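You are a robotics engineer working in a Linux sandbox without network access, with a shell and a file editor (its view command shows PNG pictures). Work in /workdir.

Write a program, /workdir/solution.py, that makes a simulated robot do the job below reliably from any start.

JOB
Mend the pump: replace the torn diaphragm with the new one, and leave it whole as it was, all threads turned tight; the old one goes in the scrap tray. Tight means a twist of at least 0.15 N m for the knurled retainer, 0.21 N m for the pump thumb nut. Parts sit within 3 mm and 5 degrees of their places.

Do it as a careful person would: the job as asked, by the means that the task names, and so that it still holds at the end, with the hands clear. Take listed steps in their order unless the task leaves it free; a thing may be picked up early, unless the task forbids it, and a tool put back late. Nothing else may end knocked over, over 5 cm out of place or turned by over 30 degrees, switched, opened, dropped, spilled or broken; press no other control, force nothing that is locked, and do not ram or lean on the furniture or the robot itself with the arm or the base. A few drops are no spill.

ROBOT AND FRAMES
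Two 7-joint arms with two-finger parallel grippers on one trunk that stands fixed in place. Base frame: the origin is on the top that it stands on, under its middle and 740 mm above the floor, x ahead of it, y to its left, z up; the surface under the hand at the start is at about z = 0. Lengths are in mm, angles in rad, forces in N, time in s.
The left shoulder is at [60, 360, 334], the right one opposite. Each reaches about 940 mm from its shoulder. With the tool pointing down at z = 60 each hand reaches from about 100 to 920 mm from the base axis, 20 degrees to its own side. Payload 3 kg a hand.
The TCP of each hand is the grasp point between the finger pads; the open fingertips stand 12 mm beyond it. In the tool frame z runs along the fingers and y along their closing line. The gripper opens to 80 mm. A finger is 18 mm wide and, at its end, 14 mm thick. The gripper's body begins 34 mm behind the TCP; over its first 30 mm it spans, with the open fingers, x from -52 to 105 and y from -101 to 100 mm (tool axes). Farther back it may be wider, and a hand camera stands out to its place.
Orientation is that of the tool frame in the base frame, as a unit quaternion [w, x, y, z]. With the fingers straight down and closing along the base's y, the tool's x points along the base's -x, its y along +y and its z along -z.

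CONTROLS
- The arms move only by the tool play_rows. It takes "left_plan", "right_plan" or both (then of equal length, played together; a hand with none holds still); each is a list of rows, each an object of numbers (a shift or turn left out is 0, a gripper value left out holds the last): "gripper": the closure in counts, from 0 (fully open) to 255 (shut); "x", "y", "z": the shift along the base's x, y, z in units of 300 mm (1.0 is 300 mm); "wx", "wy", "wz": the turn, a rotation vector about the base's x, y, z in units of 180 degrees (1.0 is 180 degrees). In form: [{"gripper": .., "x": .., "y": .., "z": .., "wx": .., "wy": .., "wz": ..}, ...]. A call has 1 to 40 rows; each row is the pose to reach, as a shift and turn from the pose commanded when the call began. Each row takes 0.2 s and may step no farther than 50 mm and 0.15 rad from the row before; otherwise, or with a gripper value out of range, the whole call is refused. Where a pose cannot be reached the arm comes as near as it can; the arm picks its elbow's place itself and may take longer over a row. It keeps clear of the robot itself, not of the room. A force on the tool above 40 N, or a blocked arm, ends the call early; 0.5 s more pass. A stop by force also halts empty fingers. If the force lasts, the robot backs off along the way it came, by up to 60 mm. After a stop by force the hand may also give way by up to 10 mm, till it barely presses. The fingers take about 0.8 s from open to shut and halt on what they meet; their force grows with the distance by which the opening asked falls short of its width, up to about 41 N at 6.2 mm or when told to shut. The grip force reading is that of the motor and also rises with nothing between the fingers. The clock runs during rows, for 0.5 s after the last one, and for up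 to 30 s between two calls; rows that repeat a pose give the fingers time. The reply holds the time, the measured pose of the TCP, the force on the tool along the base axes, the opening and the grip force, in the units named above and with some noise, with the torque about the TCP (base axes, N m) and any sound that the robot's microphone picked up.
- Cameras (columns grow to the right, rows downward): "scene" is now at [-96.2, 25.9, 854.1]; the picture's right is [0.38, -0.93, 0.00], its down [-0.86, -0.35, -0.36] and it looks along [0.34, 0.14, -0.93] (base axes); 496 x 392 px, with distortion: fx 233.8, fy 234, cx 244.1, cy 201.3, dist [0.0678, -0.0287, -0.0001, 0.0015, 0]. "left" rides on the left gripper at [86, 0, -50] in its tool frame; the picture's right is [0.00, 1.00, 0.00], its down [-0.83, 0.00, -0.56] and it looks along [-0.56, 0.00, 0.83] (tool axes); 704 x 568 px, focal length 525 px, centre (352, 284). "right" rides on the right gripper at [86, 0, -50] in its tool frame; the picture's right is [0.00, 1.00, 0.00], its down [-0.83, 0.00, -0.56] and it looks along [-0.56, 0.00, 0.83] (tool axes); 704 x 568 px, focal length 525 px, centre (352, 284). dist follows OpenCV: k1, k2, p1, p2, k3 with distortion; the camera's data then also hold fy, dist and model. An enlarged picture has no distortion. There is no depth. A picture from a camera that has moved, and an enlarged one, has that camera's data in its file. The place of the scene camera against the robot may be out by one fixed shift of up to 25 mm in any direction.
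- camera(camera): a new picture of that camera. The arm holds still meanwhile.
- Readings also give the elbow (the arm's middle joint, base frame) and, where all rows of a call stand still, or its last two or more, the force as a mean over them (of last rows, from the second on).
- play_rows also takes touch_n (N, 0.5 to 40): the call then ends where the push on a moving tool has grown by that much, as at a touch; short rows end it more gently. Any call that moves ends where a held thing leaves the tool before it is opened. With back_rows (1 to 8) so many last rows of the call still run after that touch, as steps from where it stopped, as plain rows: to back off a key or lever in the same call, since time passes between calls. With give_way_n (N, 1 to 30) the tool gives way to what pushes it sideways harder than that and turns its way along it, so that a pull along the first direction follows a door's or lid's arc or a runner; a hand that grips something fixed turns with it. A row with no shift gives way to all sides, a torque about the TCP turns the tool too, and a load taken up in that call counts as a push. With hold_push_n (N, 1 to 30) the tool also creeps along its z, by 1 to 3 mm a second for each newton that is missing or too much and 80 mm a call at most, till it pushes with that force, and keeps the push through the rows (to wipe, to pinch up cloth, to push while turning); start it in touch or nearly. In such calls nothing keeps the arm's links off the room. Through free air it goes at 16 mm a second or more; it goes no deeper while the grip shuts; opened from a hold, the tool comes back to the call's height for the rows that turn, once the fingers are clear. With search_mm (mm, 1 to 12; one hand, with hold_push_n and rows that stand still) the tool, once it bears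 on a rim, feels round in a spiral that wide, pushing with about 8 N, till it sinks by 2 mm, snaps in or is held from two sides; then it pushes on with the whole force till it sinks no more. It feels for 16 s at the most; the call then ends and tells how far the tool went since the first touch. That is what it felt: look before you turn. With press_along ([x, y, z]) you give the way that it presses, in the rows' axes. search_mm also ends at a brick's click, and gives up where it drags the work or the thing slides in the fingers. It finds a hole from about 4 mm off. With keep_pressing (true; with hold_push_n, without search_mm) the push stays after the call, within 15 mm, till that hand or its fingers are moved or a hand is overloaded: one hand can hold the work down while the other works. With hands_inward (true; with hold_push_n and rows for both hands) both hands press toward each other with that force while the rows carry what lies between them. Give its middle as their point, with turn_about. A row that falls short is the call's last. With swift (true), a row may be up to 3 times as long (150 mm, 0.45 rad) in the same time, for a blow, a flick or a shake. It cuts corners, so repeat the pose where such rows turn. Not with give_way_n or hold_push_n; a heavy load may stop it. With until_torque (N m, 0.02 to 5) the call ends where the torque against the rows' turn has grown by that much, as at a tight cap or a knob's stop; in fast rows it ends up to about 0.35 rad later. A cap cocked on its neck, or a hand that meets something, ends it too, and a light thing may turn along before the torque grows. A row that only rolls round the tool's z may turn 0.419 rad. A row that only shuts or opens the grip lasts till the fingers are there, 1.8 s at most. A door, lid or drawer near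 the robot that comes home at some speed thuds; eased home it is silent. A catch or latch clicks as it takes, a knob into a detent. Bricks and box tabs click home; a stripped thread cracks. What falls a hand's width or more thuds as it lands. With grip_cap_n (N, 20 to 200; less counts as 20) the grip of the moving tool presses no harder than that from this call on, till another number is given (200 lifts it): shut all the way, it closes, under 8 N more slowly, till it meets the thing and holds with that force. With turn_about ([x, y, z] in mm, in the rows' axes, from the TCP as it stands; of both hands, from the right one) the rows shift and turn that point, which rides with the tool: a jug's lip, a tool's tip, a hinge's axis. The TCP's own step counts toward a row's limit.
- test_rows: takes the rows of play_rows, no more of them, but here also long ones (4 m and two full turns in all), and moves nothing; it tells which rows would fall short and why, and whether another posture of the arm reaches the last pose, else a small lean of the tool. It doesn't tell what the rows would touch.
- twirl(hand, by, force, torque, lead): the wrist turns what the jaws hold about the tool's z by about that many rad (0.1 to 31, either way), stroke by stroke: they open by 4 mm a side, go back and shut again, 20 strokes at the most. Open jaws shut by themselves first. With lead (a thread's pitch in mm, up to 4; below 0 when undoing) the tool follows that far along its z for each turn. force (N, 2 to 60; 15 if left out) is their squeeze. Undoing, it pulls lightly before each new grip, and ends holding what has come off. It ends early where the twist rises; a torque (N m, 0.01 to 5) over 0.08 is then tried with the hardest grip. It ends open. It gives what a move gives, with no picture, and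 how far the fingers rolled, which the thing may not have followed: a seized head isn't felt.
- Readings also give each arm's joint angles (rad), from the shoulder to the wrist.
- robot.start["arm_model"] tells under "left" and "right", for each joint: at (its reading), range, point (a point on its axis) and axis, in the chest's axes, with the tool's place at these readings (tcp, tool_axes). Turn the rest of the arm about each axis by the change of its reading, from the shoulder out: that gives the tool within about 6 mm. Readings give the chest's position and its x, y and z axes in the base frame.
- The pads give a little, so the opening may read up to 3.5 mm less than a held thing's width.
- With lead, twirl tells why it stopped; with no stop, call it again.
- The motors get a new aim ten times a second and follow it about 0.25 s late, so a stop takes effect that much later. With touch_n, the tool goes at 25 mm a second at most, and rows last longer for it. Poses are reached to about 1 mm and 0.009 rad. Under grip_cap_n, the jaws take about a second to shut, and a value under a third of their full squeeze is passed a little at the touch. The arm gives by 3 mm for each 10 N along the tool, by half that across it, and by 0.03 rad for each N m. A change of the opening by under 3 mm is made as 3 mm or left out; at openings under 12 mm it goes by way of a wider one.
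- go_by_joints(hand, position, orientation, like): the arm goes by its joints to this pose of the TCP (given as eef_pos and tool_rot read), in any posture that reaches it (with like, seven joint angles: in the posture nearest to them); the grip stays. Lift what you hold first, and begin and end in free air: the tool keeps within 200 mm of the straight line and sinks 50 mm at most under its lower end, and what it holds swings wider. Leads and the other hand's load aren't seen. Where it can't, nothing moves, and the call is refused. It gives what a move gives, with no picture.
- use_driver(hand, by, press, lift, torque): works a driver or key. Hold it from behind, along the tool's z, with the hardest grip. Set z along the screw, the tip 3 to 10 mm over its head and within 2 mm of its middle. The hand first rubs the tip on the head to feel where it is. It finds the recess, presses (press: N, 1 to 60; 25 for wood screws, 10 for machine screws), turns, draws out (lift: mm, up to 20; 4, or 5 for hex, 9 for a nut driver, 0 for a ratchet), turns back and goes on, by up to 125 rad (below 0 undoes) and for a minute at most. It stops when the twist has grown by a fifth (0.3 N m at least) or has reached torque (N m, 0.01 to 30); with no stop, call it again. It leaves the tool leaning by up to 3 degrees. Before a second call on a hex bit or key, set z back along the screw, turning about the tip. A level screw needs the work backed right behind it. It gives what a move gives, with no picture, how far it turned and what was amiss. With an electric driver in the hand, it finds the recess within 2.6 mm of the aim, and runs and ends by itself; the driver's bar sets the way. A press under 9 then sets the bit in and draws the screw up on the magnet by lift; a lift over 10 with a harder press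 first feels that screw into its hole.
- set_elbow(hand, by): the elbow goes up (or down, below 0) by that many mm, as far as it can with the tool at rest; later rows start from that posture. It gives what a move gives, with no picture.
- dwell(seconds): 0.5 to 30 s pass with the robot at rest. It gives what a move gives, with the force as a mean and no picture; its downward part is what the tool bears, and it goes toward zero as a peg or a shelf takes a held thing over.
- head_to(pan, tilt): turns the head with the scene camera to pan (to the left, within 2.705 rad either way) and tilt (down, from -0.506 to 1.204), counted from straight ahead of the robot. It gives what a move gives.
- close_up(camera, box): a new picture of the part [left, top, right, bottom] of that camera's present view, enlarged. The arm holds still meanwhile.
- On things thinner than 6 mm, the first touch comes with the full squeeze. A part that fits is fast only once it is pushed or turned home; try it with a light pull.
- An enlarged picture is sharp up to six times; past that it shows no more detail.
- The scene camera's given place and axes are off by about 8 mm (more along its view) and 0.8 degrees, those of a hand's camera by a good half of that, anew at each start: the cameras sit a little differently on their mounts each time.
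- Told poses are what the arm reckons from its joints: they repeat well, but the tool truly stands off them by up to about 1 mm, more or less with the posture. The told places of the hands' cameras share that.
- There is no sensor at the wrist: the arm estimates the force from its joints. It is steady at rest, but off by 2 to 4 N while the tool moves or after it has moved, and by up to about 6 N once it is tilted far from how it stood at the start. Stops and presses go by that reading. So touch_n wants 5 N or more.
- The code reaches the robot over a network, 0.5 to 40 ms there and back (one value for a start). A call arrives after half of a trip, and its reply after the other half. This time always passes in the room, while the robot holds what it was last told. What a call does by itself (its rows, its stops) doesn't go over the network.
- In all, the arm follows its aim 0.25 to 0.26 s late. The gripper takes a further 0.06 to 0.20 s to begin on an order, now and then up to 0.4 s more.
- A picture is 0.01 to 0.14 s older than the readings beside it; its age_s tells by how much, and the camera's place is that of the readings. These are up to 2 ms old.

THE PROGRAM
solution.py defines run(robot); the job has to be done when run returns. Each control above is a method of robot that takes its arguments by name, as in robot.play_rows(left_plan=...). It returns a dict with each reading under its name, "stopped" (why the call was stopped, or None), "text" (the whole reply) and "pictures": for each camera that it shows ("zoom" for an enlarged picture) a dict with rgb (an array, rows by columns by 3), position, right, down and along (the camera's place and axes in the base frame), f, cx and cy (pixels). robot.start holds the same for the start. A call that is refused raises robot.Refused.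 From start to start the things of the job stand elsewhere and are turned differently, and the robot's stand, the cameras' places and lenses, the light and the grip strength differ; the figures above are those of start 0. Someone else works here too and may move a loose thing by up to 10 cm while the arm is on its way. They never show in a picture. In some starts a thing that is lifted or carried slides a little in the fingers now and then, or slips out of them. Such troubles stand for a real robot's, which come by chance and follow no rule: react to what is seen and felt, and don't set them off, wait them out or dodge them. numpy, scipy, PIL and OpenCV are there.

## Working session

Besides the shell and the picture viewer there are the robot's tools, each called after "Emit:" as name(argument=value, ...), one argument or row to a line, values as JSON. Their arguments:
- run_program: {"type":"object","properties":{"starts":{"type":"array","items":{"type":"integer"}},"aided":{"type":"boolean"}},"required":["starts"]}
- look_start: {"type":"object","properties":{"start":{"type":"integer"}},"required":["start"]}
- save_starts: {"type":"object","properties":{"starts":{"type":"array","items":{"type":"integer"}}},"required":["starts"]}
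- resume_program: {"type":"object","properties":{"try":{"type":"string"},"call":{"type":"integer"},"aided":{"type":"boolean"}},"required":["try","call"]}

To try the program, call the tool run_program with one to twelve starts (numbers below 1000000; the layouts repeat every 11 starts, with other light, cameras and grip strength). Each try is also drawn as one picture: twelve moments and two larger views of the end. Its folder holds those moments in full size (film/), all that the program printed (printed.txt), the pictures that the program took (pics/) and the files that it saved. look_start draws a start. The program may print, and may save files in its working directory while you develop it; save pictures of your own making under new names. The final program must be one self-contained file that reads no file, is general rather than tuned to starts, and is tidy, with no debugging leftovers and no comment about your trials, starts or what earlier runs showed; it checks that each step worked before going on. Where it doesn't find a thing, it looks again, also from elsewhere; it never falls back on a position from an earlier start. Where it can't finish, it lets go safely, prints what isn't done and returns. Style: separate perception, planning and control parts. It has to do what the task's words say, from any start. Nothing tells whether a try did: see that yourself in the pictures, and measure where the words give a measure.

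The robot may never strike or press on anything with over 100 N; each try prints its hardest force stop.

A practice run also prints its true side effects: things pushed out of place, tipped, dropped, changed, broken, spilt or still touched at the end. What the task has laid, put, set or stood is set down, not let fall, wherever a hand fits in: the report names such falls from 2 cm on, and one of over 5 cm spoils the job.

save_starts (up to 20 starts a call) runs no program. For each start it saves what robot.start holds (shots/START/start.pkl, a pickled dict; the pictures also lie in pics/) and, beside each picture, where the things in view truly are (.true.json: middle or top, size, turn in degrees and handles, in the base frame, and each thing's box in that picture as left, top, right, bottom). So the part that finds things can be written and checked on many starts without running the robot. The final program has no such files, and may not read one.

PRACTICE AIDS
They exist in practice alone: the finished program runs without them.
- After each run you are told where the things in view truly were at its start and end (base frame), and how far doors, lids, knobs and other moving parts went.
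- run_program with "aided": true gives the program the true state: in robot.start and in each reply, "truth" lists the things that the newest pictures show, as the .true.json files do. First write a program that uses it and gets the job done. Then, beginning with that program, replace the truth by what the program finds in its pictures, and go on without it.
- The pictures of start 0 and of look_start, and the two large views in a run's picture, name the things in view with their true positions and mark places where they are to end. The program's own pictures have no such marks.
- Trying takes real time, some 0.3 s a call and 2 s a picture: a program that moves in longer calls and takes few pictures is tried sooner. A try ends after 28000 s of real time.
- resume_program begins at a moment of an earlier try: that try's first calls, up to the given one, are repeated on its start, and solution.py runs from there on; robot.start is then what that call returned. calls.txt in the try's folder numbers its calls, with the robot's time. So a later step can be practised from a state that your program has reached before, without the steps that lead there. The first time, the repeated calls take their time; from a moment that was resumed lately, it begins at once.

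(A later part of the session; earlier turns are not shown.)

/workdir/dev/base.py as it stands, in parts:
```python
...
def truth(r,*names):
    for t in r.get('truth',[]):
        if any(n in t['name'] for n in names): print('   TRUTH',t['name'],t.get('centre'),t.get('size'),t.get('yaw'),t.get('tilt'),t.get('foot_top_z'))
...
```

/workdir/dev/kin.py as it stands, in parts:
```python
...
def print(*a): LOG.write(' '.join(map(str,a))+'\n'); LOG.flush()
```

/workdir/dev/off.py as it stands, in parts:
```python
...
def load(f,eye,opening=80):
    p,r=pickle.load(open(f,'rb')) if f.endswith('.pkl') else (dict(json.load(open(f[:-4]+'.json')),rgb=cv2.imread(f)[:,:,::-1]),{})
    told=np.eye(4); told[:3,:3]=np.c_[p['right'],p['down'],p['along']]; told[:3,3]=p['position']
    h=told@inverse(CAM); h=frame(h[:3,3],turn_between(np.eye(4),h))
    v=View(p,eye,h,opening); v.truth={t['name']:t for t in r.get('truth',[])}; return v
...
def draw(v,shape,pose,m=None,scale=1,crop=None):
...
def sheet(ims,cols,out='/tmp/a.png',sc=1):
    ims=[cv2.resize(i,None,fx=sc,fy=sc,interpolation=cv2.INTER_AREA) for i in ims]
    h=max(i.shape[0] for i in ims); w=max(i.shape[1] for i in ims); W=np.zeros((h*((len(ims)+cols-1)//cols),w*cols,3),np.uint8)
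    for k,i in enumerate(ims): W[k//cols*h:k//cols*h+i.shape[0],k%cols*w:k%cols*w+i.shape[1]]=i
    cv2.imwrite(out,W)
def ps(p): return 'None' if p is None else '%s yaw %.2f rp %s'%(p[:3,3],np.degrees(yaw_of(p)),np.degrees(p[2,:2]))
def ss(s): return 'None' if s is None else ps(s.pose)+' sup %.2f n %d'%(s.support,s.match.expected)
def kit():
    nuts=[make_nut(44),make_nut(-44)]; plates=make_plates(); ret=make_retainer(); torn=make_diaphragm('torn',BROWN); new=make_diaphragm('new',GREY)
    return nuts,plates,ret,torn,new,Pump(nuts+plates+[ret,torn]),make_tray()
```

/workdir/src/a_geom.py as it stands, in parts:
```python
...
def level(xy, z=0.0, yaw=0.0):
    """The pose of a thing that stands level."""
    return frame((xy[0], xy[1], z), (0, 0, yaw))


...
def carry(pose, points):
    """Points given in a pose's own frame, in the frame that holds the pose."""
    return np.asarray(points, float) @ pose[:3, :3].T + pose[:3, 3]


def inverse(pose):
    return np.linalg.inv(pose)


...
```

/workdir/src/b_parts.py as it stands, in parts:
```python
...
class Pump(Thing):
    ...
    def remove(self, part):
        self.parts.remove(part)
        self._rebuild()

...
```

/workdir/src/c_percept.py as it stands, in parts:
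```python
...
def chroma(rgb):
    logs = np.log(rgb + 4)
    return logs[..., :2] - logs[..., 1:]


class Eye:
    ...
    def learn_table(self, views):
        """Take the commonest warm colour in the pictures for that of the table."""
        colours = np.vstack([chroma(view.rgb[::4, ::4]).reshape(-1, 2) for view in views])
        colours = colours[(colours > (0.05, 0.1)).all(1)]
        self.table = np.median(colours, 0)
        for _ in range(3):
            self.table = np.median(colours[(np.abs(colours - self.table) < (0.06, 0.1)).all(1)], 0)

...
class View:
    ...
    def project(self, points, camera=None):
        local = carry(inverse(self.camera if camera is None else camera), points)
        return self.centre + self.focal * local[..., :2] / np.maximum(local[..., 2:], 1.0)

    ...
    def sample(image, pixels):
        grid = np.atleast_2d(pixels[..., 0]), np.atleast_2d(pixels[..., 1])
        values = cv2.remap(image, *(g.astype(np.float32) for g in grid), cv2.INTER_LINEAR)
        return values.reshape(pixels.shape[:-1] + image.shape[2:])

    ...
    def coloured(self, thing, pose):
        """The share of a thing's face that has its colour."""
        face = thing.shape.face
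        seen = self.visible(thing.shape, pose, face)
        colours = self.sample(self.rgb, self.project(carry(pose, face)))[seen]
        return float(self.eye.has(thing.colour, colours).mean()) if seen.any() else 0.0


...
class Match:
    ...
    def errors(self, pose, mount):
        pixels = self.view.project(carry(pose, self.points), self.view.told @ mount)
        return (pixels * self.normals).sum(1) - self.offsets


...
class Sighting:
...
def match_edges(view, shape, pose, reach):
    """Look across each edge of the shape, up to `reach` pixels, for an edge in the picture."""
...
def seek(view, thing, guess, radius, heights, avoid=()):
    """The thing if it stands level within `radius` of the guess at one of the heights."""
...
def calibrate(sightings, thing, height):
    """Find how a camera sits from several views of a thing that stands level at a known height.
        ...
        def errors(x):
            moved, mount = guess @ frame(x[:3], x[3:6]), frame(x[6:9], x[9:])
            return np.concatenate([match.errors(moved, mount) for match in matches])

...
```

```bash
cd /workdir && cat src/c_percept.py && cat dev/off.py && cat /tmp/t5.py
```

```text
# --------------------------------------------------------------------------------------------
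# Perception
#
# Things are found by fitting their edges to a picture of a hand camera.  A hand's frame has its
# origin at the TCP, z from the fingertips toward the wrist and x toward the camera.
# --------------------------------------------------------------------------------------------

def chroma(rgb):
    logs = np.log(rgb + 4)
    return logs[..., :2] - logs[..., 1:]


class Eye:
    """A hand camera.  `mount` is how it sits against its told place, good to `error` mm."""

    def __init__(self):
        self.mount, self.error = np.eye(4), 5.0
        self.table = None

    def learn_table(self, views):
        """Take the commonest warm colour in the pictures for that of the table."""
        colours = np.vstack([chroma(view.rgb[::4, ::4]).reshape(-1, 2) for view in views])
        colours = colours[(colours > (0.05, 0.1)).all(1)]
        self.table = np.median(colours, 0)
        for _ in range(3):
            self.table = np.median(colours[(np.abs(colours - self.table) < (0.06, 0.1)).all(1)], 0)

    def has(self, colour, rgb):
        relative = chroma(rgb) - self.table
        return ((relative > colour[0]) & (relative < colour[1])).all(-1)


class View:
    """One picture of a hand camera, with the hand's pose and opening at that time."""

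    def __init__(self, picture, eye, hand, opening):
        self.eye, self.hand = eye, hand
        self.rgb = cv2.GaussianBlur(np.asarray(picture["rgb"], np.float32), (0, 0), 0.9)
        self.focal = picture["f"]
        self.centre = np.array([picture["cx"], picture["cy"]]) - 0.5
        axes = np.c_[picture["right"], picture["down"], picture["along"]]
        self.told = frame(picture["position"], Rotation.from_matrix(axes).as_rotvec())
        self.open = np.zeros(self.rgb.shape[:2], np.uint8)
        self.open[3:-3, 3:-3] = 1
        slack = eye.error
        finger = lifted(box(-9 - slack, 9 + slack, -1 - slack, 15 + slack), 0) + (0, opening / 2, 0)
        finger = np.vstack([finger + (0, 0, -9.5 - slack), finger + (0, 0, 25)])
        for side in (1, -1):
            self.paint(self.open, carry(hand, finger * (1, side, 1)), 0)

    @property
    def camera(self):
        return self.told @ self.eye.mount

    def paint(self, image, points, value, grown=0):
        """Fill the outline of a convex body's corners in an image."""
        hull = cv2.convexHull(self.project(points).round().astype(np.int32))
        cv2.fillConvexPoly(image, hull, value)
        cv2.polylines(image, [hull], True, value, 2 * grown + 1)

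    def without(self, shape, pose):
        """This view, less what a shape covers."""
        view = copy.copy(self)
        view.open = self.open.copy()
        for solid in shape.solids:
            self.paint(view.open, carry(pose, solid.corners()), 0, grown=6)
        return view

    def project(self, points, camera=None):
        local = carry(inverse(self.camera if camera is None else camera), points)
        return self.centre + self.focal * local[..., :2] / np.maximum(local[..., 2:], 1.0)

    @staticmethod
    def sample(image, pixels):
        grid = np.atleast_2d(pixels[..., 0]), np.atleast_2d(pixels[..., 1])
        values = cv2.remap(image, *(g.astype(np.float32) for g in grid), cv2.INTER_LINEAR)
        return values.reshape(pixels.shape[:-1] + image.shape[2:])

    def shows(self, pixels):
        return self.sample(self.open, pixels) > 0

    def pixels_per_mm(self, point):
        return self.focal / distance(point, self.camera[:3, 3])

    def visible(self, shape, pose, points):
        """Which of a shape's points this picture can show."""
        eye = carry(inverse(pose), self.camera[:3, 3])
        return shape.shown(points, eye) & self.shows(self.project(carry(pose, points)))

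    def coloured(self, thing, pose):
        """The share of a thing's face that has its colour."""
        face = thing.shape.face
        seen = self.visible(thing.shape, pose, face)
        colours = self.sample(self.rgb, self.project(carry(pose, face)))[seen]
        return float(self.eye.has(thing.colour, colours).mean()) if seen.any() else 0.0


@dataclass
class Match:
    """Edge points of a shape, each with the line in a picture on which it was found."""
    view: View
    points: np.ndarray
    normals: np.ndarray
    offsets: np.ndarray
    expected: int

    def errors(self, pose, mount):
        pixels = self.view.project(carry(pose, self.points), self.view.told @ mount)
        return (pixels * self.normals).sum(1) - self.offsets


@dataclass
class Sighting:
    """Where a shape was seen; `support` is the share of its edges that the picture bears out."""
    pose: np.ndarray
    support: float
    match: Match


def match_edges(view, shape, pose, reach):
    """Look across each edge of the shape, up to `reach` pixels, for an edge in the picture."""
    seen = view.visible(shape, pose, shape.points)
    points, tangents = shape.points[seen], shape.tangents[seen]
    if len(points) < 12:
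        return Match(view, np.zeros((0, 3)), np.zeros((0, 2)), np.zeros(0), 1)
    pixels = view.project(carry(pose, points))
    along = view.project(carry(pose, points + 0.1 * tangents)) - pixels
    along /= np.linalg.norm(along, axis=1)[:, None] + 1e-9
    normals = np.c_[along[:, 1], -along[:, 0]]
    steps = np.arange(-np.ceil(reach) - 1.5, np.ceil(reach) + 1.6, 0.5)
    line = pixels[:, None] + steps[None, :, None] * normals[:, None]
    profile = np.mean([view.sample(view.rgb, line + k * along[:, None])
                       for k in (-2, -1, 0, 1, 2)], 0)
    profile /= profile.mean(1, keepdims=True) + 16
    slope = np.linalg.norm(profile[:, 2:] - profile[:, :-2], axis=2)
    before, here, after, steps = slope[:, :-2], slope[:, 1:-1], slope[:, 2:], steps[2:-2]
    peak = (here >= before) & (here > after) & (here > 0.035)
    worth = peak * np.sqrt(here) * np.exp(-(steps / reach) ** 2)
    rows, best = np.arange(len(points)), worth.argmax(1)
    before, here, after = before[rows, best], here[rows, best], after[rows, best]
    shift = steps[best] + 0.25 * (after - before) / np.maximum(2 * here - before - after, 1e-6)
    found = peak[rows, best] & view.shows(pixels + shift[:, None] * normals)
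    offsets = (pixels * normals).sum(1) + shift
    return Match(view, points[found], normals[found], offsets[found], len(points))


def adjust(errors, values, spread, tolerance):
    """Robust least squares for values that are about zero within `spread`; 0 holds one fixed."""
    spread = np.array(spread, float)
    basis = np.diag(spread)[spread > 0]
    x = values[spread > 0] / spread[spread > 0]
    for _ in range(3):
        now = errors(x @ basis)
        jacobian = np.array([errors((x + 1e-3 * e) @ basis) - now for e in np.eye(len(x))]).T / 1e-3
        weights = 0.1 / (1 + (now / tolerance) ** 2) ** 2
        x = x - np.linalg.solve(jacobian.T @ (weights[:, None] * jacobian) + np.eye(len(x)),
                                jacobian.T @ (weights * now) + x)
    return x @ basis


def fit(view, shape, guess, spread, slack):
    """Move a shape that lies within `slack` mm of its picture onto it.

    `spread` tells how far it may shift along, and turn about, its own axes.
    """
    scale = view.pixels_per_mm(carry(guess, (0, 0, shape.top)))
    tolerance = max(1.0, 0.25 * scale)
    change, pose = np.zeros(6), guess
    for reach in np.geomspace(max(2 * tolerance, slack * scale), 1.5 * tolerance, 5):
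        match = match_edges(view, shape, pose, reach)
        if len(match.points) < 12:
            return Sighting(guess, 0.0, match)
        change = adjust(lambda x: match.errors(guess @ frame(x[:3], x[3:]), view.eye.mount),
                        change, spread, reach / 2)
        pose = guess @ frame(change[:3], change[3:])
    near = np.abs(match.errors(pose, view.eye.mount)) < tolerance
    return Sighting(pose, near.sum() / match.expected, match)


def best_of(sightings):
    return max(filter(None, sightings), key=lambda sighting: sighting.support, default=None)


def credible(view, thing, sighting):
    if sighting.support >= 0.5 and view.coloured(thing, sighting.pose) >= 0.6:
        return sighting
    return None


def confirm(view, thing, guess, slack=2.5):
    """The thing if it stands level at about this pose, else None."""
    spread = (4, 4, 0.7 * view.eye.error, 0, 0, 0.06 if thing.period else 0)
    return credible(view, thing, fit(view, thing.shape, guess, spread, slack))


def plan_fields(view, thing, centre, half, cell):
    """Edge strength in eight directions, and the thing's colour, on a level square of cells."""
    ticks = np.arange(-half, half + 1) * cell
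    x, y = np.meshgrid(centre[0] + ticks, centre[1] + ticks)
    pixels = view.project(np.dstack([x, y, np.full_like(x, centre[2])]))
    blur = max(0.3, 0.4 * cell * view.pixels_per_mm(centre))
    plan = view.sample(cv2.GaussianBlur(view.rgb, (0, 0), blur), pixels)
    shown = cv2.erode(view.shows(pixels).astype(np.uint8), np.ones((3, 3)))
    dx, dy = (cv2.Sobel(np.log(plan + 16), cv2.CV_32F, *d, scale=0.125) for d in ((1, 0), (0, 1)))
    cos2, sin2 = (dx * dx - dy * dy).sum(2), 2 * (dx * dy).sum(2)
    strength = shown * np.hypot(cos2, sin2) / (np.hypot(cos2, sin2) + 0.06 ** 2)
    angle = np.arctan2(sin2, cos2) / 2
    edges = [cv2.GaussianBlur(strength * np.cos(angle - k * np.pi / 8) ** 8, (0, 0), 0.8)
             for k in range(8)]
    return edges, (shown * view.eye.has(thing.colour, plan)).astype(np.float32)


def template(view, shape, pose, whole):
    """Edge points as they fall on the plane of the shape's face, and their directions (0 to 7).

    Only the face's own edges keep their look when the shape is slid far.
    """
    eye = view.camera[:3, 3]
    chosen = (shape.shown(shape.points, carry(inverse(pose), eye)) if whole
              else shape.points[:, 2] == shape.top)
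    chosen = np.flatnonzero(chosen)[::max(1, chosen.sum() // (140 if whole else 70))]
    rays = carry(pose, shape.points[chosen]) - eye
    spots = eye[:2] + rays[:, :2] * (pose[2, 3] + shape.top - eye[2]) / rays[:, 2:]
    along = shape.tangents[chosen] @ pose[:3, :3].T
    directions = np.round(np.arctan2(along[:, 0], -along[:, 1]) * 8 / np.pi).astype(int) % 8
    return spots - place_of(pose), directions


def scan(view, thing, guess, radius, turns, whole, avoid=()):
    """Slide a thing over the picture at each of some turns; gives poses, the likeliest first."""
    shape, cell = thing.shape, 2.0 if thing.period and not whole else 1.25
    poses = [guess @ level((0, 0), 0, turn) for turn in turns]
    templates = [template(view, shape, pose, whole) for pose in poses]
    span = int(radius / cell)
    extent = max(np.abs(spots).max() for spots, _ in templates)
    margin = int(max(extent, np.linalg.norm(shape.face[:, :2], axis=1).max()) / cell) + 2
    edges, colour = plan_fields(view, thing, carry(guess, (0, 0, shape.top)), span + margin, cell)
    ticks = np.arange(-span, span + 1) * cell
    x, y = np.meshgrid(ticks, ticks)
    allowed = np.all([np.hypot(x + guess[0, 3] - p[0], y + guess[1, 3] - p[1]) > 12
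                      for p in avoid], axis=0)

    def mean_over(fields, spots):
        corners = np.round(spots / cell).astype(int) + margin
        return sum(field[j:j + len(x), i:i + len(x)]
                   for field, (i, j) in zip(fields, corners)) / len(spots)

    found = []
    for pose, (spots, directions) in zip(poses, templates):
        face = carry(pose, shape.face)[:, :2] - place_of(pose)
        score = allowed * mean_over([edges[d] for d in directions], spots)
        score *= 0.2 + mean_over([colour] * len(face), face)
        j, i = np.unravel_index(score.argmax(), score.shape)
        found.append((score[j, i], shifted(pose, (x[j, i], y[j, i], 0))))
    return [pose for _, pose in sorted(found, key=lambda entry: -entry[0])]


def seek_near(view, thing, guess, radius=12.0):
    """The thing if it stands level within `radius` of this pose and is turned alike."""
    turns = np.linspace(-0.07, 0.07, 5) if thing.period else [0.0]
    errors = (0, 4, -4) if view.eye.error > 2 else (0,)
    return best_of(confirm(view, thing, scan(view, thing, raised(guess, z), radius, turns, True)[0])
                   for z in errors)


def seek(view, thing, guess, radius, heights, avoid=()):
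    """The thing if it stands level within `radius` of the guess at one of the heights."""
    period = min(thing.period, np.pi)
    turns = np.arange(-period / 2, period / 2, 0.07) if period else [0.0]
    flips = (0, np.pi) if thing.period > np.pi else (0,)
    return best_of(seek_near(view, thing, pose @ level((0, 0), 0, flip))
                   for z in heights
                   for pose in scan(view, thing, level(place_of(guess), z, yaw_of(guess)),
                                    radius, turns, False, avoid)[:2]
                   for flip in flips)


def in_hand(view, part, hold):
    """The pose of a held part in the hand's frame, or None if it is not about as expected."""
    spread = (3, 0.7, 3, 0.01, 0.08, 0.01 if part.period else 0)
    slides = [frame((0, 0, -down), (0, tilt, 0)) for down, tilt in
              ((0, 0), (3, 0), (6, 0), (9, 0), (2, 0.15), (2, -0.15))]
    sighting = best_of(credible(view, part, fit(view, part.shape, view.hand @ slide @ hold,
                                                spread, 2.0)) for slide in slides)
    return inverse(view.hand) @ sighting.pose if sighting else None


def calibrate(sightings, thing, height):
    """Find how a camera sits from several views of a thing that stands level at a known height.

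    Gives the thing's pose.
    """
    views = [sighting.match.view for sighting in sightings]
    matches = [sighting.match for sighting in sightings]
    eye, guess = views[0].eye, at_height(sightings[0].pose, height)
    spread = (20, 20, 0, 0, 0, 0.1 if thing.period else 0) + (3.0,) * 3 + (0.005,) * 3
    values, pose = np.zeros(12), guess
    for tolerance in (300, 10, 1.5, 1.0, 0.8):
        if tolerance <= 1:
            matches = [match_edges(view, thing.shape, pose, 2.5) for view in views]

        def errors(x):
            moved, mount = guess @ frame(x[:3], x[3:6]), frame(x[6:9], x[9:])
            return np.concatenate([match.errors(moved, mount) for match in matches])

        values = adjust(errors, values, spread, tolerance)
        pose, eye.mount = guess @ frame(values[:3], values[3:6]), frame(values[6:9], values[9:])
    eye.error = 0.8
    return pose


class Space:
    """Where there is room.

    A point is free if some picture shows bare table, or a known thing, behind it and it lies
    in none of the known things.  Nothing on the table is taken to be taller than `TALLEST`.
    """
    TALLEST = 280.0

    def __init__(self, views, things):
        self.things = things
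        self.maps = [(view, self._gap_map(view)) for view in views]

    def _gap_map(self, view):
        """Each pixel's distance from the nearest one that shows something unknown."""
        clear = view.eye.has(TABLE, cv2.GaussianBlur(view.rgb, (0, 0), 1.5)).astype(np.uint8)
        for thing in self.things:
            for solid in thing.shape.solids if thing.pose is not None else ():
                view.paint(clear, carry(thing.pose, solid.corners()), 1, grown=12)
        clear = cv2.morphologyEx(clear, cv2.MORPH_CLOSE, np.ones((7, 7))) & view.open
        outside, inside = (cv2.distanceTransform(m, cv2.DIST_L2, 3) for m in (clear, 1 - clear))
        return outside - inside

    def gaps(self, points, ignore=()):
        """How far each point is from everything else, at the least."""
        gaps = points[..., 2] - self.TALLEST
        for view, gap_map in self.maps:
            depth = np.maximum(carry(inverse(view.camera), points)[..., 2], 0)
            gaps = np.maximum(gaps, view.sample(gap_map, view.project(points)) * depth / view.focal)
        for thing in self.things:
            if thing.pose is not None and thing not in ignore:
                gaps = np.minimum(gaps, thing.shape.gaps(carry(inverse(thing.pose), points)))
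        return gaps


import pickle, glob, sys, json, time, os
for f in ('a_geom','b_parts','c_percept','d_plan'):
    if os.path.exists('/workdir/src/%s.py'%f): exec(open('/workdir/src/%s.py'%f).read())
np.set_printoptions(suppress=True,precision=2,linewidth=200)
CAM=np.eye(4); CAM[:3,:3]=np.c_[[0,-1,0],[-0.8277,0,0.5611],[-0.5611,0,-0.8277]]; CAM[:3,3]=[86,0,50]
def load(f,eye,opening=80):
    p,r=pickle.load(open(f,'rb')) if f.endswith('.pkl') else (dict(json.load(open(f[:-4]+'.json')),rgb=cv2.imread(f)[:,:,::-1]),{})
    told=np.eye(4); told[:3,:3]=np.c_[p['right'],p['down'],p['along']]; told[:3,3]=p['position']
    h=told@inverse(CAM); h=frame(h[:3,3],turn_between(np.eye(4),h))
    v=View(p,eye,h,opening); v.truth={t['name']:t for t in r.get('truth',[])}; return v
def tp(t): return level(t['centre'],t['foot_top_z'][0],np.radians(t['yaw']))
def draw(v,shape,pose,m=None,scale=1,crop=None):
    im=np.ascontiguousarray(v.rgb[:,:,::-1]).astype(np.uint8); im[v.open==0]//=2
    im=cv2.resize(im,None,fx=scale,fy=scale,interpolation=cv2.INTER_CUBIC)
    px=v.project(carry(pose,shape.points[v.visible(shape,pose,shape.points)]))
    for p in px: cv2.circle(im,tuple(((p+.5)*scale*16-8).astype(int).tolist()),18,(0,0,255),-1,cv2.LINE_AA,4)
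    if m is not None and len(m.points):
        ok=np.abs(m.errors(pose,v.eye.mount))<max(1,.25*v.pixels_per_mm(carry(pose,(0,0,shape.top))))
        for p in v.project(carry(pose,m.points[ok])): cv2.circle(im,tuple(((p+.5)*scale*16-8).astype(int).tolist()),20,(0,255,0),-1,cv2.LINE_AA,4)
    return np.ascontiguousarray(im[::-1,::-1])
def sheet(ims,cols,out='/tmp/a.png',sc=1):
    ims=[cv2.resize(i,None,fx=sc,fy=sc,interpolation=cv2.INTER_AREA) for i in ims]
    h=max(i.shape[0] for i in ims); w=max(i.shape[1] for i in ims); W=np.zeros((h*((len(ims)+cols-1)//cols),w*cols,3),np.uint8)
    for k,i in enumerate(ims): W[k//cols*h:k//cols*h+i.shape[0],k%cols*w:k%cols*w+i.shape[1]]=i
    cv2.imwrite(out,W)
def ps(p): return 'None' if p is None else '%s yaw %.2f rp %s'%(p[:3,3],np.degrees(yaw_of(p)),np.degrees(p[2,:2]))
def ss(s): return 'None' if s is None else ps(s.pose)+' sup %.2f n %d'%(s.support,s.match.expected)
def kit():
    nuts=[make_nut(44),make_nut(-44)]; plates=make_plates(); ret=make_retainer(); torn=make_diaphragm('torn',BROWN); new=make_diaphragm('new',GREY)
    return nuts,plates,ret,torn,new,Pump(nuts+plates+[ret,torn]),make_tray()
exec(open('/workdir/dev/off.py').read())
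nuts,plates,ret,torn,new,pump,tray=kit(); eye=Eye()
def R(n,name,op=80): return load('/workdir/runs/%s_start8/%s.pkl'%(n,name),eye,op)
vs=[R('012',n) for n in('cal0','cal1','full_h')]; eye.learn_table(vs); print(eye.table)
g=level((225,120),0,np.radians(-80)); S=[]
for v in vs:
    t=time.time(); s=seek(v,pump,g,25,[0]); print(ss(s),round(time.time()-t,2)); S.append(s)
P=calibrate(S,pump,0); print(ps(P),eye.mount[:3,3],np.degrees(turn_between(np.eye(4),eye.mount)))
ims=[]
def chk(v,thing,g,show=True):
    s=fit(v,thing.shape,g,(4,4,.56,0,0,.06 if thing.period else 0),2.5); print('  ',thing.name,ss(s),'col %.2f'%v.coloured(thing,s.pose))
    if show: ims.append(draw(v,thing.shape,s.pose,s.match))
    return s.pose
for v in vs: chk(v,pump,P,v is vs[0])
pump.pose=P
for n in nuts: chk(vs[2],n,pump.seat_of(n),False); pump.remove(n)
for p,r,n in zip(plates,('012','012','013','013'),('head','gasket','valve','chamber')):
    v=R(r,n+'_h'); print(n); chk(v,pump,P,False); q=chk(v,p,pump.seat_of(p),False); pump.remove(p)
    r='012' if n=='head' else '013'
    for k in('_grip','_up'):
        v=R(r,n+k,p.width); 
        if k=='_grip': hold=inverse(v.hand)@q; print('   expect',ps(hold))
        h=in_hand(v,p,hold); print('   ',k,ps(h))
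        if h is not None: s=fit(v,p.shape,v.hand@h,(3,.7,3,.01,.08,.01),1); print('       sup',s.support)
    ims.append(draw(v,p.shape,s.pose,s.match))
v=R('013','bare_h'); chk(v,pump,P); chk(v,ret,pump.seat_of(ret),False); pump.remove(ret)
v=R('014','torn_h'); s=seek(v,pump,P,30,[0]); print(ss(s)); P=chk(v,pump,s.pose if s else P,False); pump.pose=P; chk(v,torn,pump.seat_of(torn),False); pump.remove(torn)
v=R('014','seat',50); h=in_hand(v,torn,level((0,0),-10)); print('torn',ps(h)); chk(v.without(torn.shape,v.hand@h),pump,P)
for r,n,p,z in(('012','nut0_up',nuts[0],15),('012','nut1_up',nuts[0],15),('014','torn_grip',torn,10),('014','torn_up',torn,10),('014','ret_off',ret,17),('015','on0',ret,17)):
    v=R(r,n,p.width); h=in_hand(v,p,level((0,0),-z)); s=fit(v,p.shape,v.hand@(level((0,0),-z) if h is None else h),(3,.7,3,.01,.08,0),1); print(n,ps(h),s.support,s.match.expected,v.coloured(p,s.pose)); ims.append(draw(v,p.shape,s.pose,s.match))
for r,n,p,c in(('012','park330_-190',nuts[0],(300,-150)),('012','park450_-130',plates[0],(420,-150)),('013','park540_-130',plates[3],(500,-100)),('013','park350_-100',plates[1],(380,-130)),('013','park270_-110',plates[2],(300,-130)),('014','park300_-20',ret,(330,0))):
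    v=R(r,n); t=time.time(); s=seek(v,p,level(c,0,-1.2),110,[0]); print(n,ss(s),round(time.time()-t,2))
sheet(ims[:12],4,sc=.7)
```

```bash
cd /workdir && cat dev/base.py dev/kin.py dev/e22.py; nproc; free -g; ls runs
```

```text
import numpy as np, cv2, pickle
from scipy.spatial.transform import Rotation as Rot

def quat_R(q): return Rot.from_quat([q[1],q[2],q[3],q[0]]).as_matrix()
def R_quat(R):
    x,y,z,w=Rot.from_matrix(R).as_quat(); return [float(w),float(x),float(y),float(z)]
DOWN=np.diag([-1.,1,-1])
def down(yaw,pitch=0.0):
    return Rot.from_euler('z',yaw).as_matrix()@Rot.from_euler('y',pitch).as_matrix()@DOWN
class Arm:
    def __init__(s,robot,hand):
        s.robot=robot; s.hand=hand; s.r=robot.start
        s.p=np.array(s.r[hand+'_eef_pos']); s.R=quat_R(s.r[hand+'_tool_rot'])
    def rows(s,p,R,step=45,astep=0.14):
        d=np.array(p,float)-s.p; w=Rot.from_matrix(R@s.R.T).as_rotvec()
        n=max(1,int(np.ceil(max(np.linalg.norm(d)/step,np.linalg.norm(w)/astep))))
        return [dict(zip(['x','y','z','wx','wy','wz'],map(float,[*(d*k/n/300),*(w*k/n/np.pi)]))) for k in range(1,n+1)]
    def move(s,p,R=None,step=45,**kw):
        R=s.R if R is None else R
        rows=s.rows(p,R,step)
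        s.r=s.robot.play_rows(**{s.hand+'_plan':rows},**kw)
        s.p=np.array(p,float); s.R=R
        m=np.array(s.r[s.hand+'_eef_pos'])
        print('move',s.hand,np.round(p,1),'->',m,s.r['stopped'],s.r[s.hand+'_joint angles'])
        if 'commanded pose is now' in s.r['text'] or 'out of reach' in s.r['text']:
            brief(s.r,s.hand)
            s.p=m; s.R=quat_R(s.r[s.hand+'_tool_rot'])
        return s.r
CAMP=np.array([86.,0,-50]); CAMA=np.array([-0.5611,0,0.8277])
def look_pose(target,dist,yaw,pitch=0.0):
    R=down(yaw,pitch)
    return np.array(target,float)-R@(CAMP+CAMA*dist),R
def snap(robot,cam,name,box=None):
    r=robot.camera(camera=cam) if box is None else robot.close_up(camera=cam,box=box)
    p=r['pictures'][cam if box is None else 'zoom']
    pickle.dump((p,{k:v for k,v in r.items() if k!='pictures'}),open(name+'.pkl','wb'))
    cv2.imwrite(name+'.png',p['rgb'][::-1,::-1,::-1])
    return r
def brief(r,hand='right'):
    extra=[l for l in r['text'].split('\n') if not l.startswith(('left_','right_','chest','t:','head pan')) and 'joints allow' not in l and 'so far' not in l and not l.startswith('stopped')]
    R=quat_R(r[hand+'_tool_rot'])
    print('  t',r['t'],r[hand+'_eef_pos'],'yaw %.1f'%np.degrees(np.arctan2(-R[1,0],-R[0,0])),'F',r[hand+'_ft_force'],'T',r[hand+'_torque'],'open',r[hand+'_opening'],r[hand+'_gripper_force'],r['stopped'],extra)
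def truth(r,*names):
    for t in r.get('truth',[]):
        if any(n in t['name'] for n in names): print('   TRUTH',t['name'],t.get('centre'),t.get('size'),t.get('yaw'),t.get('tilt'),t.get('foot_top_z'))
def sync(a,r):
    a.r=r; a.p=np.array(r[a.hand+'_eef_pos']); a.R=quat_R(r[a.hand+'_tool_rot'])
def counts(w): return float(np.clip(255*(1-w/80),0,255))
def grip(a,w,**kw):
    a.r=a.robot.play_rows(**{a.hand+'_plan':[{'gripper':counts(w)}]},**kw); brief(a.r,a.hand); return a.r
def find(r,name): return [t for t in r.get('truth',[]) if t['name']==name]
class Kin:
    def __init__(s,start,hand):
        m=start['arm_model'][hand]; o=np.array(start['chest position'])
        s.at=np.array(m['at']); s.range=np.array(m['range']); s.pt=np.array(m['point'])+o
        s.ax=np.array(m['axis']); s.ax/=np.linalg.norm(s.ax,axis=1)[:,None]
        s.tcp=np.array(m['tcp'])+o; s.R=Rot.from_matrix(np.array(m['tool_axes']).T).as_matrix()
    def chain(s,q):
        R=np.eye(3); t=np.zeros(3); P=[];A=[]
        for p,a,d in zip(s.pt,s.ax,np.array(q)-s.at):
            P.append(R@p+t); A.append(R@a)
            Q=cv2.Rodrigues(a*d)[0]; t=t+R@(p-Q@p); R=R@Q
        return np.array(P),np.array(A),R@s.tcp+t,R@s.R
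    def fk(s,q): return s.chain(q)[2:]
    def ik(s,p,R,q0,it=60):
        q=np.array(q0,float)
        for k in range(it):
            P,A,t,Rt=s.chain(q)
            e=np.r_[(p-t)/300,cv2.Rodrigues(R@Rt.T)[0].ravel()]
            if np.linalg.norm(e)<2e-4: return q
            J=np.vstack([np.cross(A,t-P).T/300,A.T])
            dq=J.T@np.linalg.solve(J@J.T+1e-3*np.eye(6),e)
            q=np.clip(q+dq*min(1,0.4/np.abs(dq).max()),s.range[:,0]+.03,s.range[:,1]-.03)
        return None
def goj(a,q):
    p,R=a.kin.fk(q)
    r=a.robot.go_by_joints(hand=a.hand,position=p.tolist(),orientation=R_quat(R),like=list(map(float,q))); sync(a,r); return r
LOG=open('log.txt','w')
def print(*a): LOG.write(' '.join(map(str,a))+'\n'); LOG.flush()
KNOWN={}
class Abort(Exception): pass
def see(robot,cam,name):
    r=snap(robot,cam,name)
    for t in r.get('truth',[]): KNOWN[t['name']]=t
    return r
def mv(a,p,R=None,ok=False,**kw):
    r=a.move(p,R,**kw)
    if r['stopped'] or 'heard' in r['text'] or 'sound' in r['text']: brief(r,a.hand)
    if not ok and (r['stopped'] or 'out of reach' in r['text']): raise Abort()
    return r
def gj(a,q):
    r=goj(a,q); print('goj',np.round(q,2),r['t'],r[a.hand+'_joint angles'],r[a.hand+'_eef_pos'],r['stopped'])
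    if r['stopped']: raise Abort()
def disc(): return np.array(KNOWN['new diaphragm']['centre'][:2])
def run(robot):
    try: run2(robot)
    except Abort: print('ABORT')
def run2(robot):
    for t in robot.start.get('truth',[]): KNOWN[t['name']]=t
    L=Arm(robot,'left'); L.kin=Kin(robot.start,'left'); a=Arm(robot,'right'); B=np.array([60,360.])
    mv(L,[330,610,380],down(0.6))
    for n,c in (('A',(250,170)),('B',(400,-130))):
        p,R=look_pose([*c,0],490,0,0.595); mv(a,p,R); see(robot,'right','survey'+n)
    t=KNOWN['chamber plate']; c=np.array(t['centre'][:2]); th=np.radians(t['yaw']); u=np.array([np.cos(th),np.sin(th)])
    g=c+125*u
    if g[0]<100:
        mv(a,[200,60,260],down(th+np.pi)); mv(a,[160,80,175])
        for k in range(3):
            r=robot.set_elbow(hand='right',by=-60); print('elbow',r['t'],r['right_elbow'],r['right_joint angles'],r['text'][-200:])
            txt=robot.test_rows(right_plan=a.rows([*g,175],a.R,step=30))['text']; print('TEST',txt[:300])
            if 'every row' in txt: break
    mv(a,[200,60,260] if g[0]>100 else a.p,down(th+np.pi)); mv(a,[*g,175],ok=True); see(robot,'right','motor')
    print('TEST motor',robot.test_rows(right_plan=a.rows([*g,38],a.R,step=30))['text'][:600])
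    mv(a,[200,60,230]); mv(a,[350,-100,330],down(1.0))
    if g[0]<100: r=robot.set_elbow(hand='right',by=200); print('elbow',r['t'],r['right_elbow'],r['right_joint angles'],r['text'][-200:])
    mv(a,[400,-430,330],down(0))
    mv(L,[330,610,330],down(-0.9)); mv(L,[330,610,330],down(-2.35)); see(robot,'left','board')
    d=disc(); az=np.arctan2(*(d-B)[::-1]); rd=np.hypot(*(d-B)); tilt=np.clip((230-rd)/400,0,0.2)
    def pose(az,r,z,yaw,tilt=0):
        e=np.array([np.cos(az),np.sin(az)])
        return np.r_[B+r*e,z],Rot.from_rotvec(tilt*np.array([-e[1],e[0],0])).as_matrix()@down(az+yaw)
    mv(L,[330,610,330],down(-0.9)); mv(L,*pose(0.9,380,330,0)); mv(L,*pose(0.9,380,190,0))
    N=np.array([-0.9,-0.25,0,2.77,0,0.62,0]); F=np.array([-1.45,0.2,0.7,2.63,2.72,-0.38,0.5])
    [gj(L,N+(F-N)*t) for t in (0.5,1)]; see(robot,'left','l0')
    for k,dy in enumerate((0.4,-0.4)):
        mv(L,*pose(az,rd+55,75,np.pi+dy,tilt/2)); see(robot,'left','l%d'%(k+1))
    mv(L,*pose(az,rd+15,52,np.pi,tilt)); see(robot,'left','l3')
    mv(L,*pose(az,rd,30,np.pi,tilt),step=10); grip(L,40); see(robot,'left','lgrip'); mv(L,*pose(az,rd,43,np.pi,tilt),step=5); brief(L.r,'left')
    mv(L,*pose(0.9,260,85,np.pi)); see(robot,'left','lup')
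    [gj(L,N+(F-N)*t) for t in (0.8,0.6,0.4,0.2,0)]; mv(L,*pose(0.9,380,330,0)); mv(L,[400,250,340],down(0)); mv(L,[340,-120,330],down(-1.57)); mv(L,[340,-120,30],down(-1.57,-tilt)); see(robot,'left','ldown'); mv(L,[340,-120,15],step=5); brief(L.r,'left')
    grip(L,70); mv(L,[340,-120,100]); see(robot,'left','lput'); mv(L,[340,-120,340],down(-1.57)); mv(L,[400,250,340],down(0)); mv(L,[330,610,380],down(0.6))
    mv(a,[340,-130,330],down(1.6)); zt=12.1
    for k,spot in enumerate([(470,-135),(360,-130),(480,-135),(360,-130),(470,-135)]):
        d=disc()
        if d[1]>-40 or d[1]<-170 or d[0]<300: raise Abort()
        mv(a,[*d,100]); see(robot,'right','h%d'%k)
        if np.hypot(*(disc()-d))>2: print('MOVED before look',d,disc())
        d=disc()
        mv(a,[*d,25]); mv(a,[*d,zt+0.5],step=5)
        r=grip(a,40); see(robot,'right','g%d'%k)
        if np.hypot(*(disc()-d))>2 or r['right_opening']<45:
            print('MOVED in descent',d,disc()); grip(a,80); mv(a,[*d,100]); see(robot,'right','m%d'%k); continue
        for p,st in (([*d,40],10),([*d,170],20),([*spot,170],30)):
            r=mv(a,p,step=st,ok=True); print('   open',r['right_opening'],r['right_gripper_force'])
            if r['stopped']: break
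        see(robot,'right','up%d'%k)
        if not r['stopped']: mv(a,[*spot,25],ok=True); mv(a,[*spot,zt+1.5],step=5,ok=True); print('   open',a.r['right_opening'])
        grip(a,80); mv(a,[*a.p[:2],120]); see(robot,'right','put%d'%k); print('disc',spot,KNOWN['new diaphragm'])
2
               total        used        free      shared  buff/cache   available
Mem:               3           0           3           0           0           3
Swap:              0           0           0
002_start0
003_start3
005_start3
006_start8
007_start8
008_start1
008_start10
008_start4
008_start9
009_start8
010_start8
011_start8
012_start8
013_start8
014_start8
015_start8
016_start1
017_start1
018_start0
018_start10
018_start4
019_start15
019_start21
020_start21
021_start11
021_start12
021_start15
022_start13
022_start14
022_start16
022_start17
022_start18
022_start19
022_start20
022_start21
```

```bash
cd /workdir && cat > /tmp/t6.py <<'EOF'
exec(open('/workdir/dev/off.py').read())
nuts,plates,ret,torn,new,pump,tray=kit(); eye=Eye()
def R(n,name,op=80): return load('/workdir/runs/%s_start8/%s.pkl'%(n,name),eye,op)
vs=[R('012',n) for n in('cal0','cal1','full_h')]; eye.learn_table(vs); print(eye.table)
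g=level((225,120),0,np.radians(-80)); S=[seek(v,pump,g,25,[0]) for v in vs]
P=calibrate(S,pump,0); pickle.dump((eye.mount,eye.table,P),open('/tmp/cal8.pkl','wb'))
for p in nuts+plates+[ret]: pump.remove(p)
ims=[]
v=R('014','torn_h'); print(v.truth.keys())
for k,t in v.truth.items(): print(k,t['centre'],t['yaw'],t['foot_top_z'])
s=fit(v,pump.shape,level((226,124),0,np.radians(-85)),(4,4,.56,0,0,.06),2.5); print(ss(s),v.coloured(pump,s.pose)); ims.append(draw(v,pump.shape,s.pose,s.match))
for n in ('torn_grip','torn_up','seat'):
    v=R('014',n,50)
    s=fit(v,torn.shape,v.hand@level((0,0),-10),(3,.7,3,.01,.08,0),2); print(n,ps(inverse(v.hand)@s.pose),s.support,v.coloured(torn,s.pose)); ims.append(draw(v,torn.shape,s.pose,s.match))
    face=torn.shape.face; print(np.percentile(chroma(v.sample(v.rgb,v.project(carry(s.pose,face))))-eye.table,[10,50,90],axis=0))
sheet(ims,2)
EOF
python3 /tmp/t6.py
```

```text
[0.23 0.39]
dict_keys(['pump body', 'new diaphragm', 'chamber plate', 'valve plate', 'head gasket', 'torn diaphragm', 'pump scrap', 'pump leaflet', 'scrap tray', 'red hose plug', 'yellow hose plug', 'blue hose plug', 'green hose plug'])
pump body [231.0, 78.0, 71.0] -86.0 [0.0, 142.0]
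new diaphragm [208.0, 511.0, 22.0] -66.0 [20.0, 24.0]
chamber plate [540.0, -131.0, 8.0] -83.0 [0.0, 16.0]
valve plate [271.0, -110.0, 5.0] -83.0 [0.0, 9.0]
head gasket [351.0, -100.0, 2.0] -83.0 [0.0, 4.0]
torn diaphragm [228.0, 122.0, 80.0] -86.0 [78.0, 82.0]Traceback (most recent call last):
  File "/tmp/t6.py", line 10, in <module>
    for k,t in v.truth.items(): print(k,t['centre'],t['yaw'],t['foot_top_z'])
                                        ~^^^^^^^^^^
KeyError: 'centre'
```

```bash
cd /workdir && sed -i "s/^for k,t in v.truth.items().*//" /tmp/t6.py && python3 /tmp/t6.py
```

```text
[0.23 0.39]
dict_keys(['pump body', 'new diaphragm', 'chamber plate', 'valve plate', 'head gasket', 'torn diaphragm', 'pump scrap', 'pump leaflet', 'scrap tray', 'red hose plug', 'yellow hose plug', 'blue hose plug', 'green hose plug'])
[226.12 123.51   0.14] yaw -85.58 rp [0. 0.] sup 0.57 n 241 1.0
torn_grip [ -0.77  -0.18 -10.49] yaw -0.00 rp [2.01 0.03] 0.30666666666666664 0.9473684210526315
[[-0.23 -0.39]
 [-0.08 -0.14]
 [-0.05 -0.09]]
torn_up [ -1.58  -0.43 -10.07] yaw -0.00 rp [0.03 0.11] 0.3108108108108108 1.0
[[-0.23 -0.39]
 [-0.08 -0.14]
 [-0.06 -0.11]]
seat [ -0.72  -0.09 -10.16] yaw -0.00 rp [1.44 0.04] 0.2702702702702703 0.9444444444444444
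[[-0.23 -0.39]
 [-0.07 -0.13]
 [-0.05 -0.1 ]]
```

View /tmp/a.png

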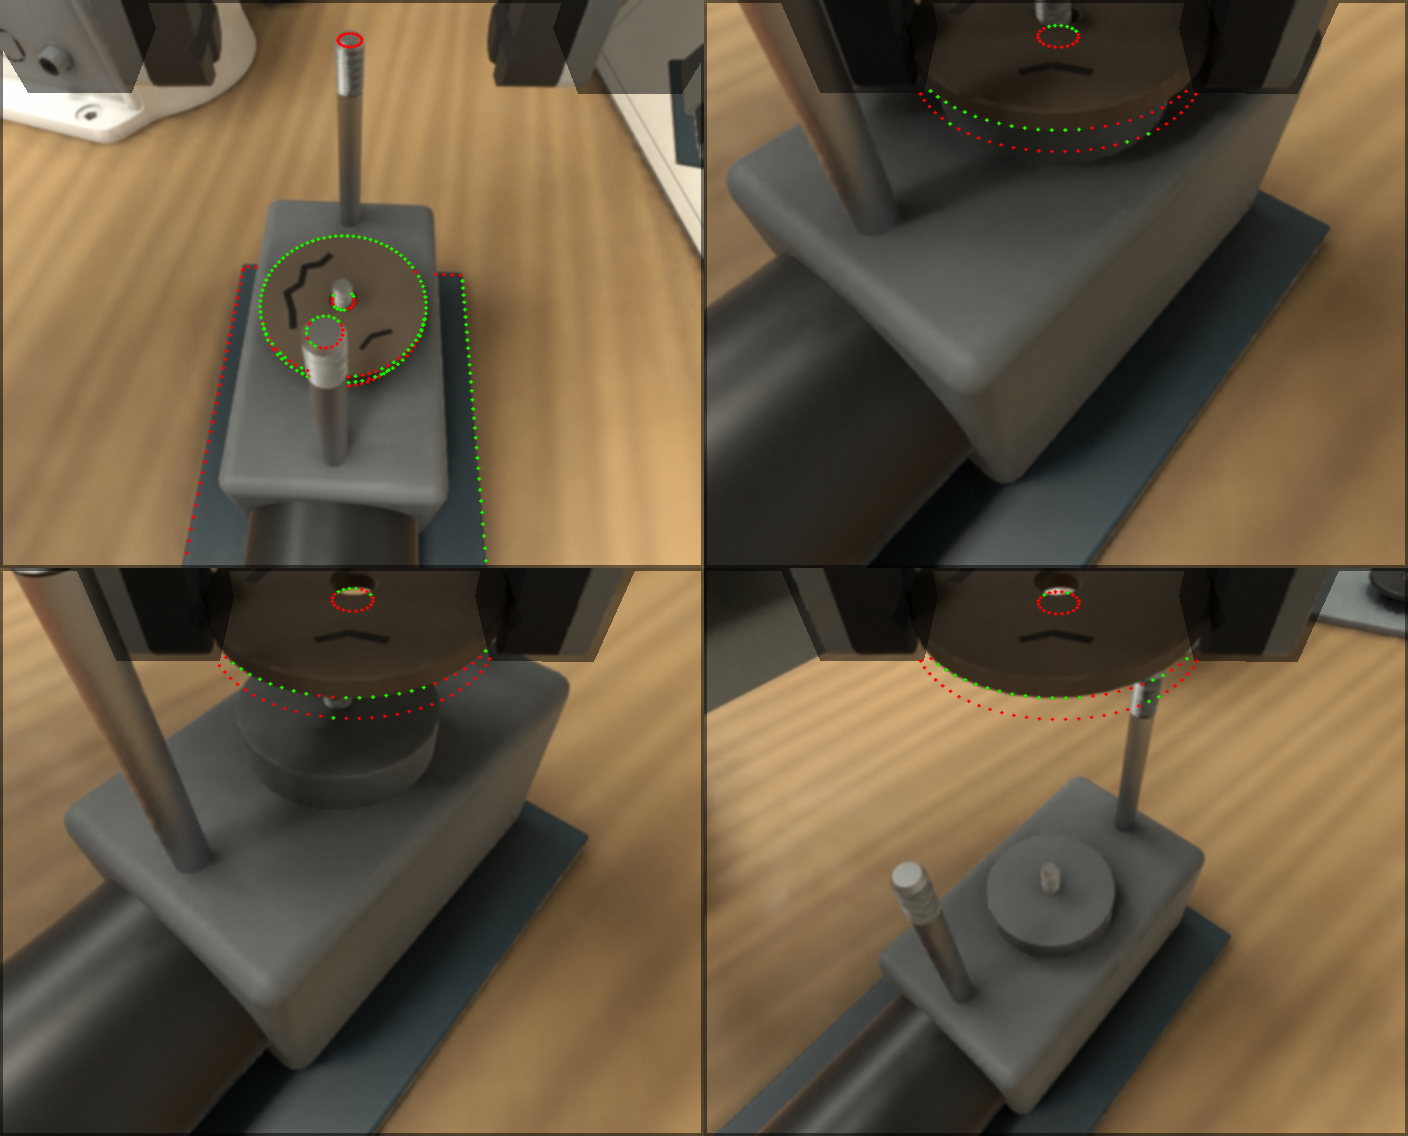

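```bash
cd /workdir && cat > /tmp/t6.py <<'EOF'
exec(open('/workdir/dev/off.py').read())
nuts,plates,ret,torn,new,pump,tray=kit(); eye=Eye()
def R(n,name,op=80): return load('/workdir/runs/%s_start8/%s.pkl'%(n,name),eye,op)
eye.mount,eye.table,P=pickle.load(open('/tmp/cal8.pkl','rb')); eye.error=.8
print(ps(P))
def back(v,m,pose):
    # residual in mm per base side
    pts=m.points; e=m.errors(pose,v.eye.mount)
    for name,sel,n in (('y-',(pts[:,1]==-55),(0,-1,0)),('y+',pts[:,1]==55,(0,1,0)),('x-',pts[:,0]==-65,(-1,0,0)),('x+',pts[:,0]==155,(1,0,0))):
      for z in (0,6):
        s=sel&(pts[:,2]==z)
        if s.sum()<4: continue
        d=((v.project(carry(pose,pts[s]+np.array(n)))-v.project(carry(pose,pts[s])))*m.normals[s]).sum(1)
        print('  %s z%d n%d out %.2f (%.2f)'%(name,z,s.sum(),np.median(-e[s]/d),np.std(e[s]/d)),end='')
    print()
for n in('cal0','cal1','full_h','full_t'):
    v=R('012',n); print(n,end=''); back(v,match_edges(v,pump.shape,P,5),P)
for p in nuts+plates: pump.remove(p)
for n in('bare_h','bare_t'):
    v=R('013',n); print(n,end=''); back(v,match_edges(v,pump.shape,P,5),P)
v=R('013','bare_h'); ims=[draw(v,pump.shape,P,match_edges(v,pump.shape,P,3),2)]
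pump.remove(ret)
for n in ('torn_grip','torn_up','seat'):
    v=R('014',n,50); print(ps(v.hand))
    s=fit(v,torn.shape,v.hand@level((0,0),-7),(3,.7,3,.01,.08,0),2); print(n,ps(inverse(v.hand)@s.pose),s.support,v.coloured(torn,s.pose))
ims.append(draw(v,torn.shape,s.pose,s.match,2))
sheet(ims,2,sc=.7)
EOF
python3 /tmp/t6.py
```

```text
[228.23 124.65   0.  ] yaw -82.96 rp [0. 0.]
cal0  y- z0 n21 out -0.60 (0.06)  y- z6 n21 out -0.04 (0.05)  x- z6 n7 out 0.90 (0.04)
cal1  y+ z0 n21 out -0.01 (0.19)  y+ z6 n21 out -0.12 (0.47)  x- z6 n7 out 0.31 (0.04)
full_h  y- z6 n20 out 0.01 (0.10)  y+ z6 n30 out -0.03 (0.22)
full_t  y- z6 n24 out -0.01 (0.14)  y+ z6 n41 out 0.49 (0.17)  x- z6 n7 out 0.04 (0.13)
bare_h  y- z6 n31 out 0.93 (0.12)  y+ z6 n31 out -0.52 (0.25)  x- z6 n6 out 0.87 (0.13)
bare_t  y- z6 n29 out 0.46 (0.13)  y+ z6 n29 out 0.16 (0.14)  x- z6 n7 out 0.39 (0.21)
[228.76 122.61  86.58] yaw -45.33 rp [ 0.15 -0.92]
torn_grip [-0.35 -0.29 -6.4 ] yaw -0.00 rp [0.31 0.05] 0.40298507462686567 1.0
[231.16 124.24 108.51] yaw -45.40 rp [ 0.12 -0.68]
torn_up [-0.26 -0.22 -6.57] yaw -0.00 rp [0.84 0.07] 0.43283582089552236 1.0
[230.87 123.7  188.14] yaw -45.38 rp [ 0.17 -0.68]
seat [ 0.6  -0.56 -5.37] yaw 0.01 rp [-5.68  0.1 ] 0.5538461538461539 1.0
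```

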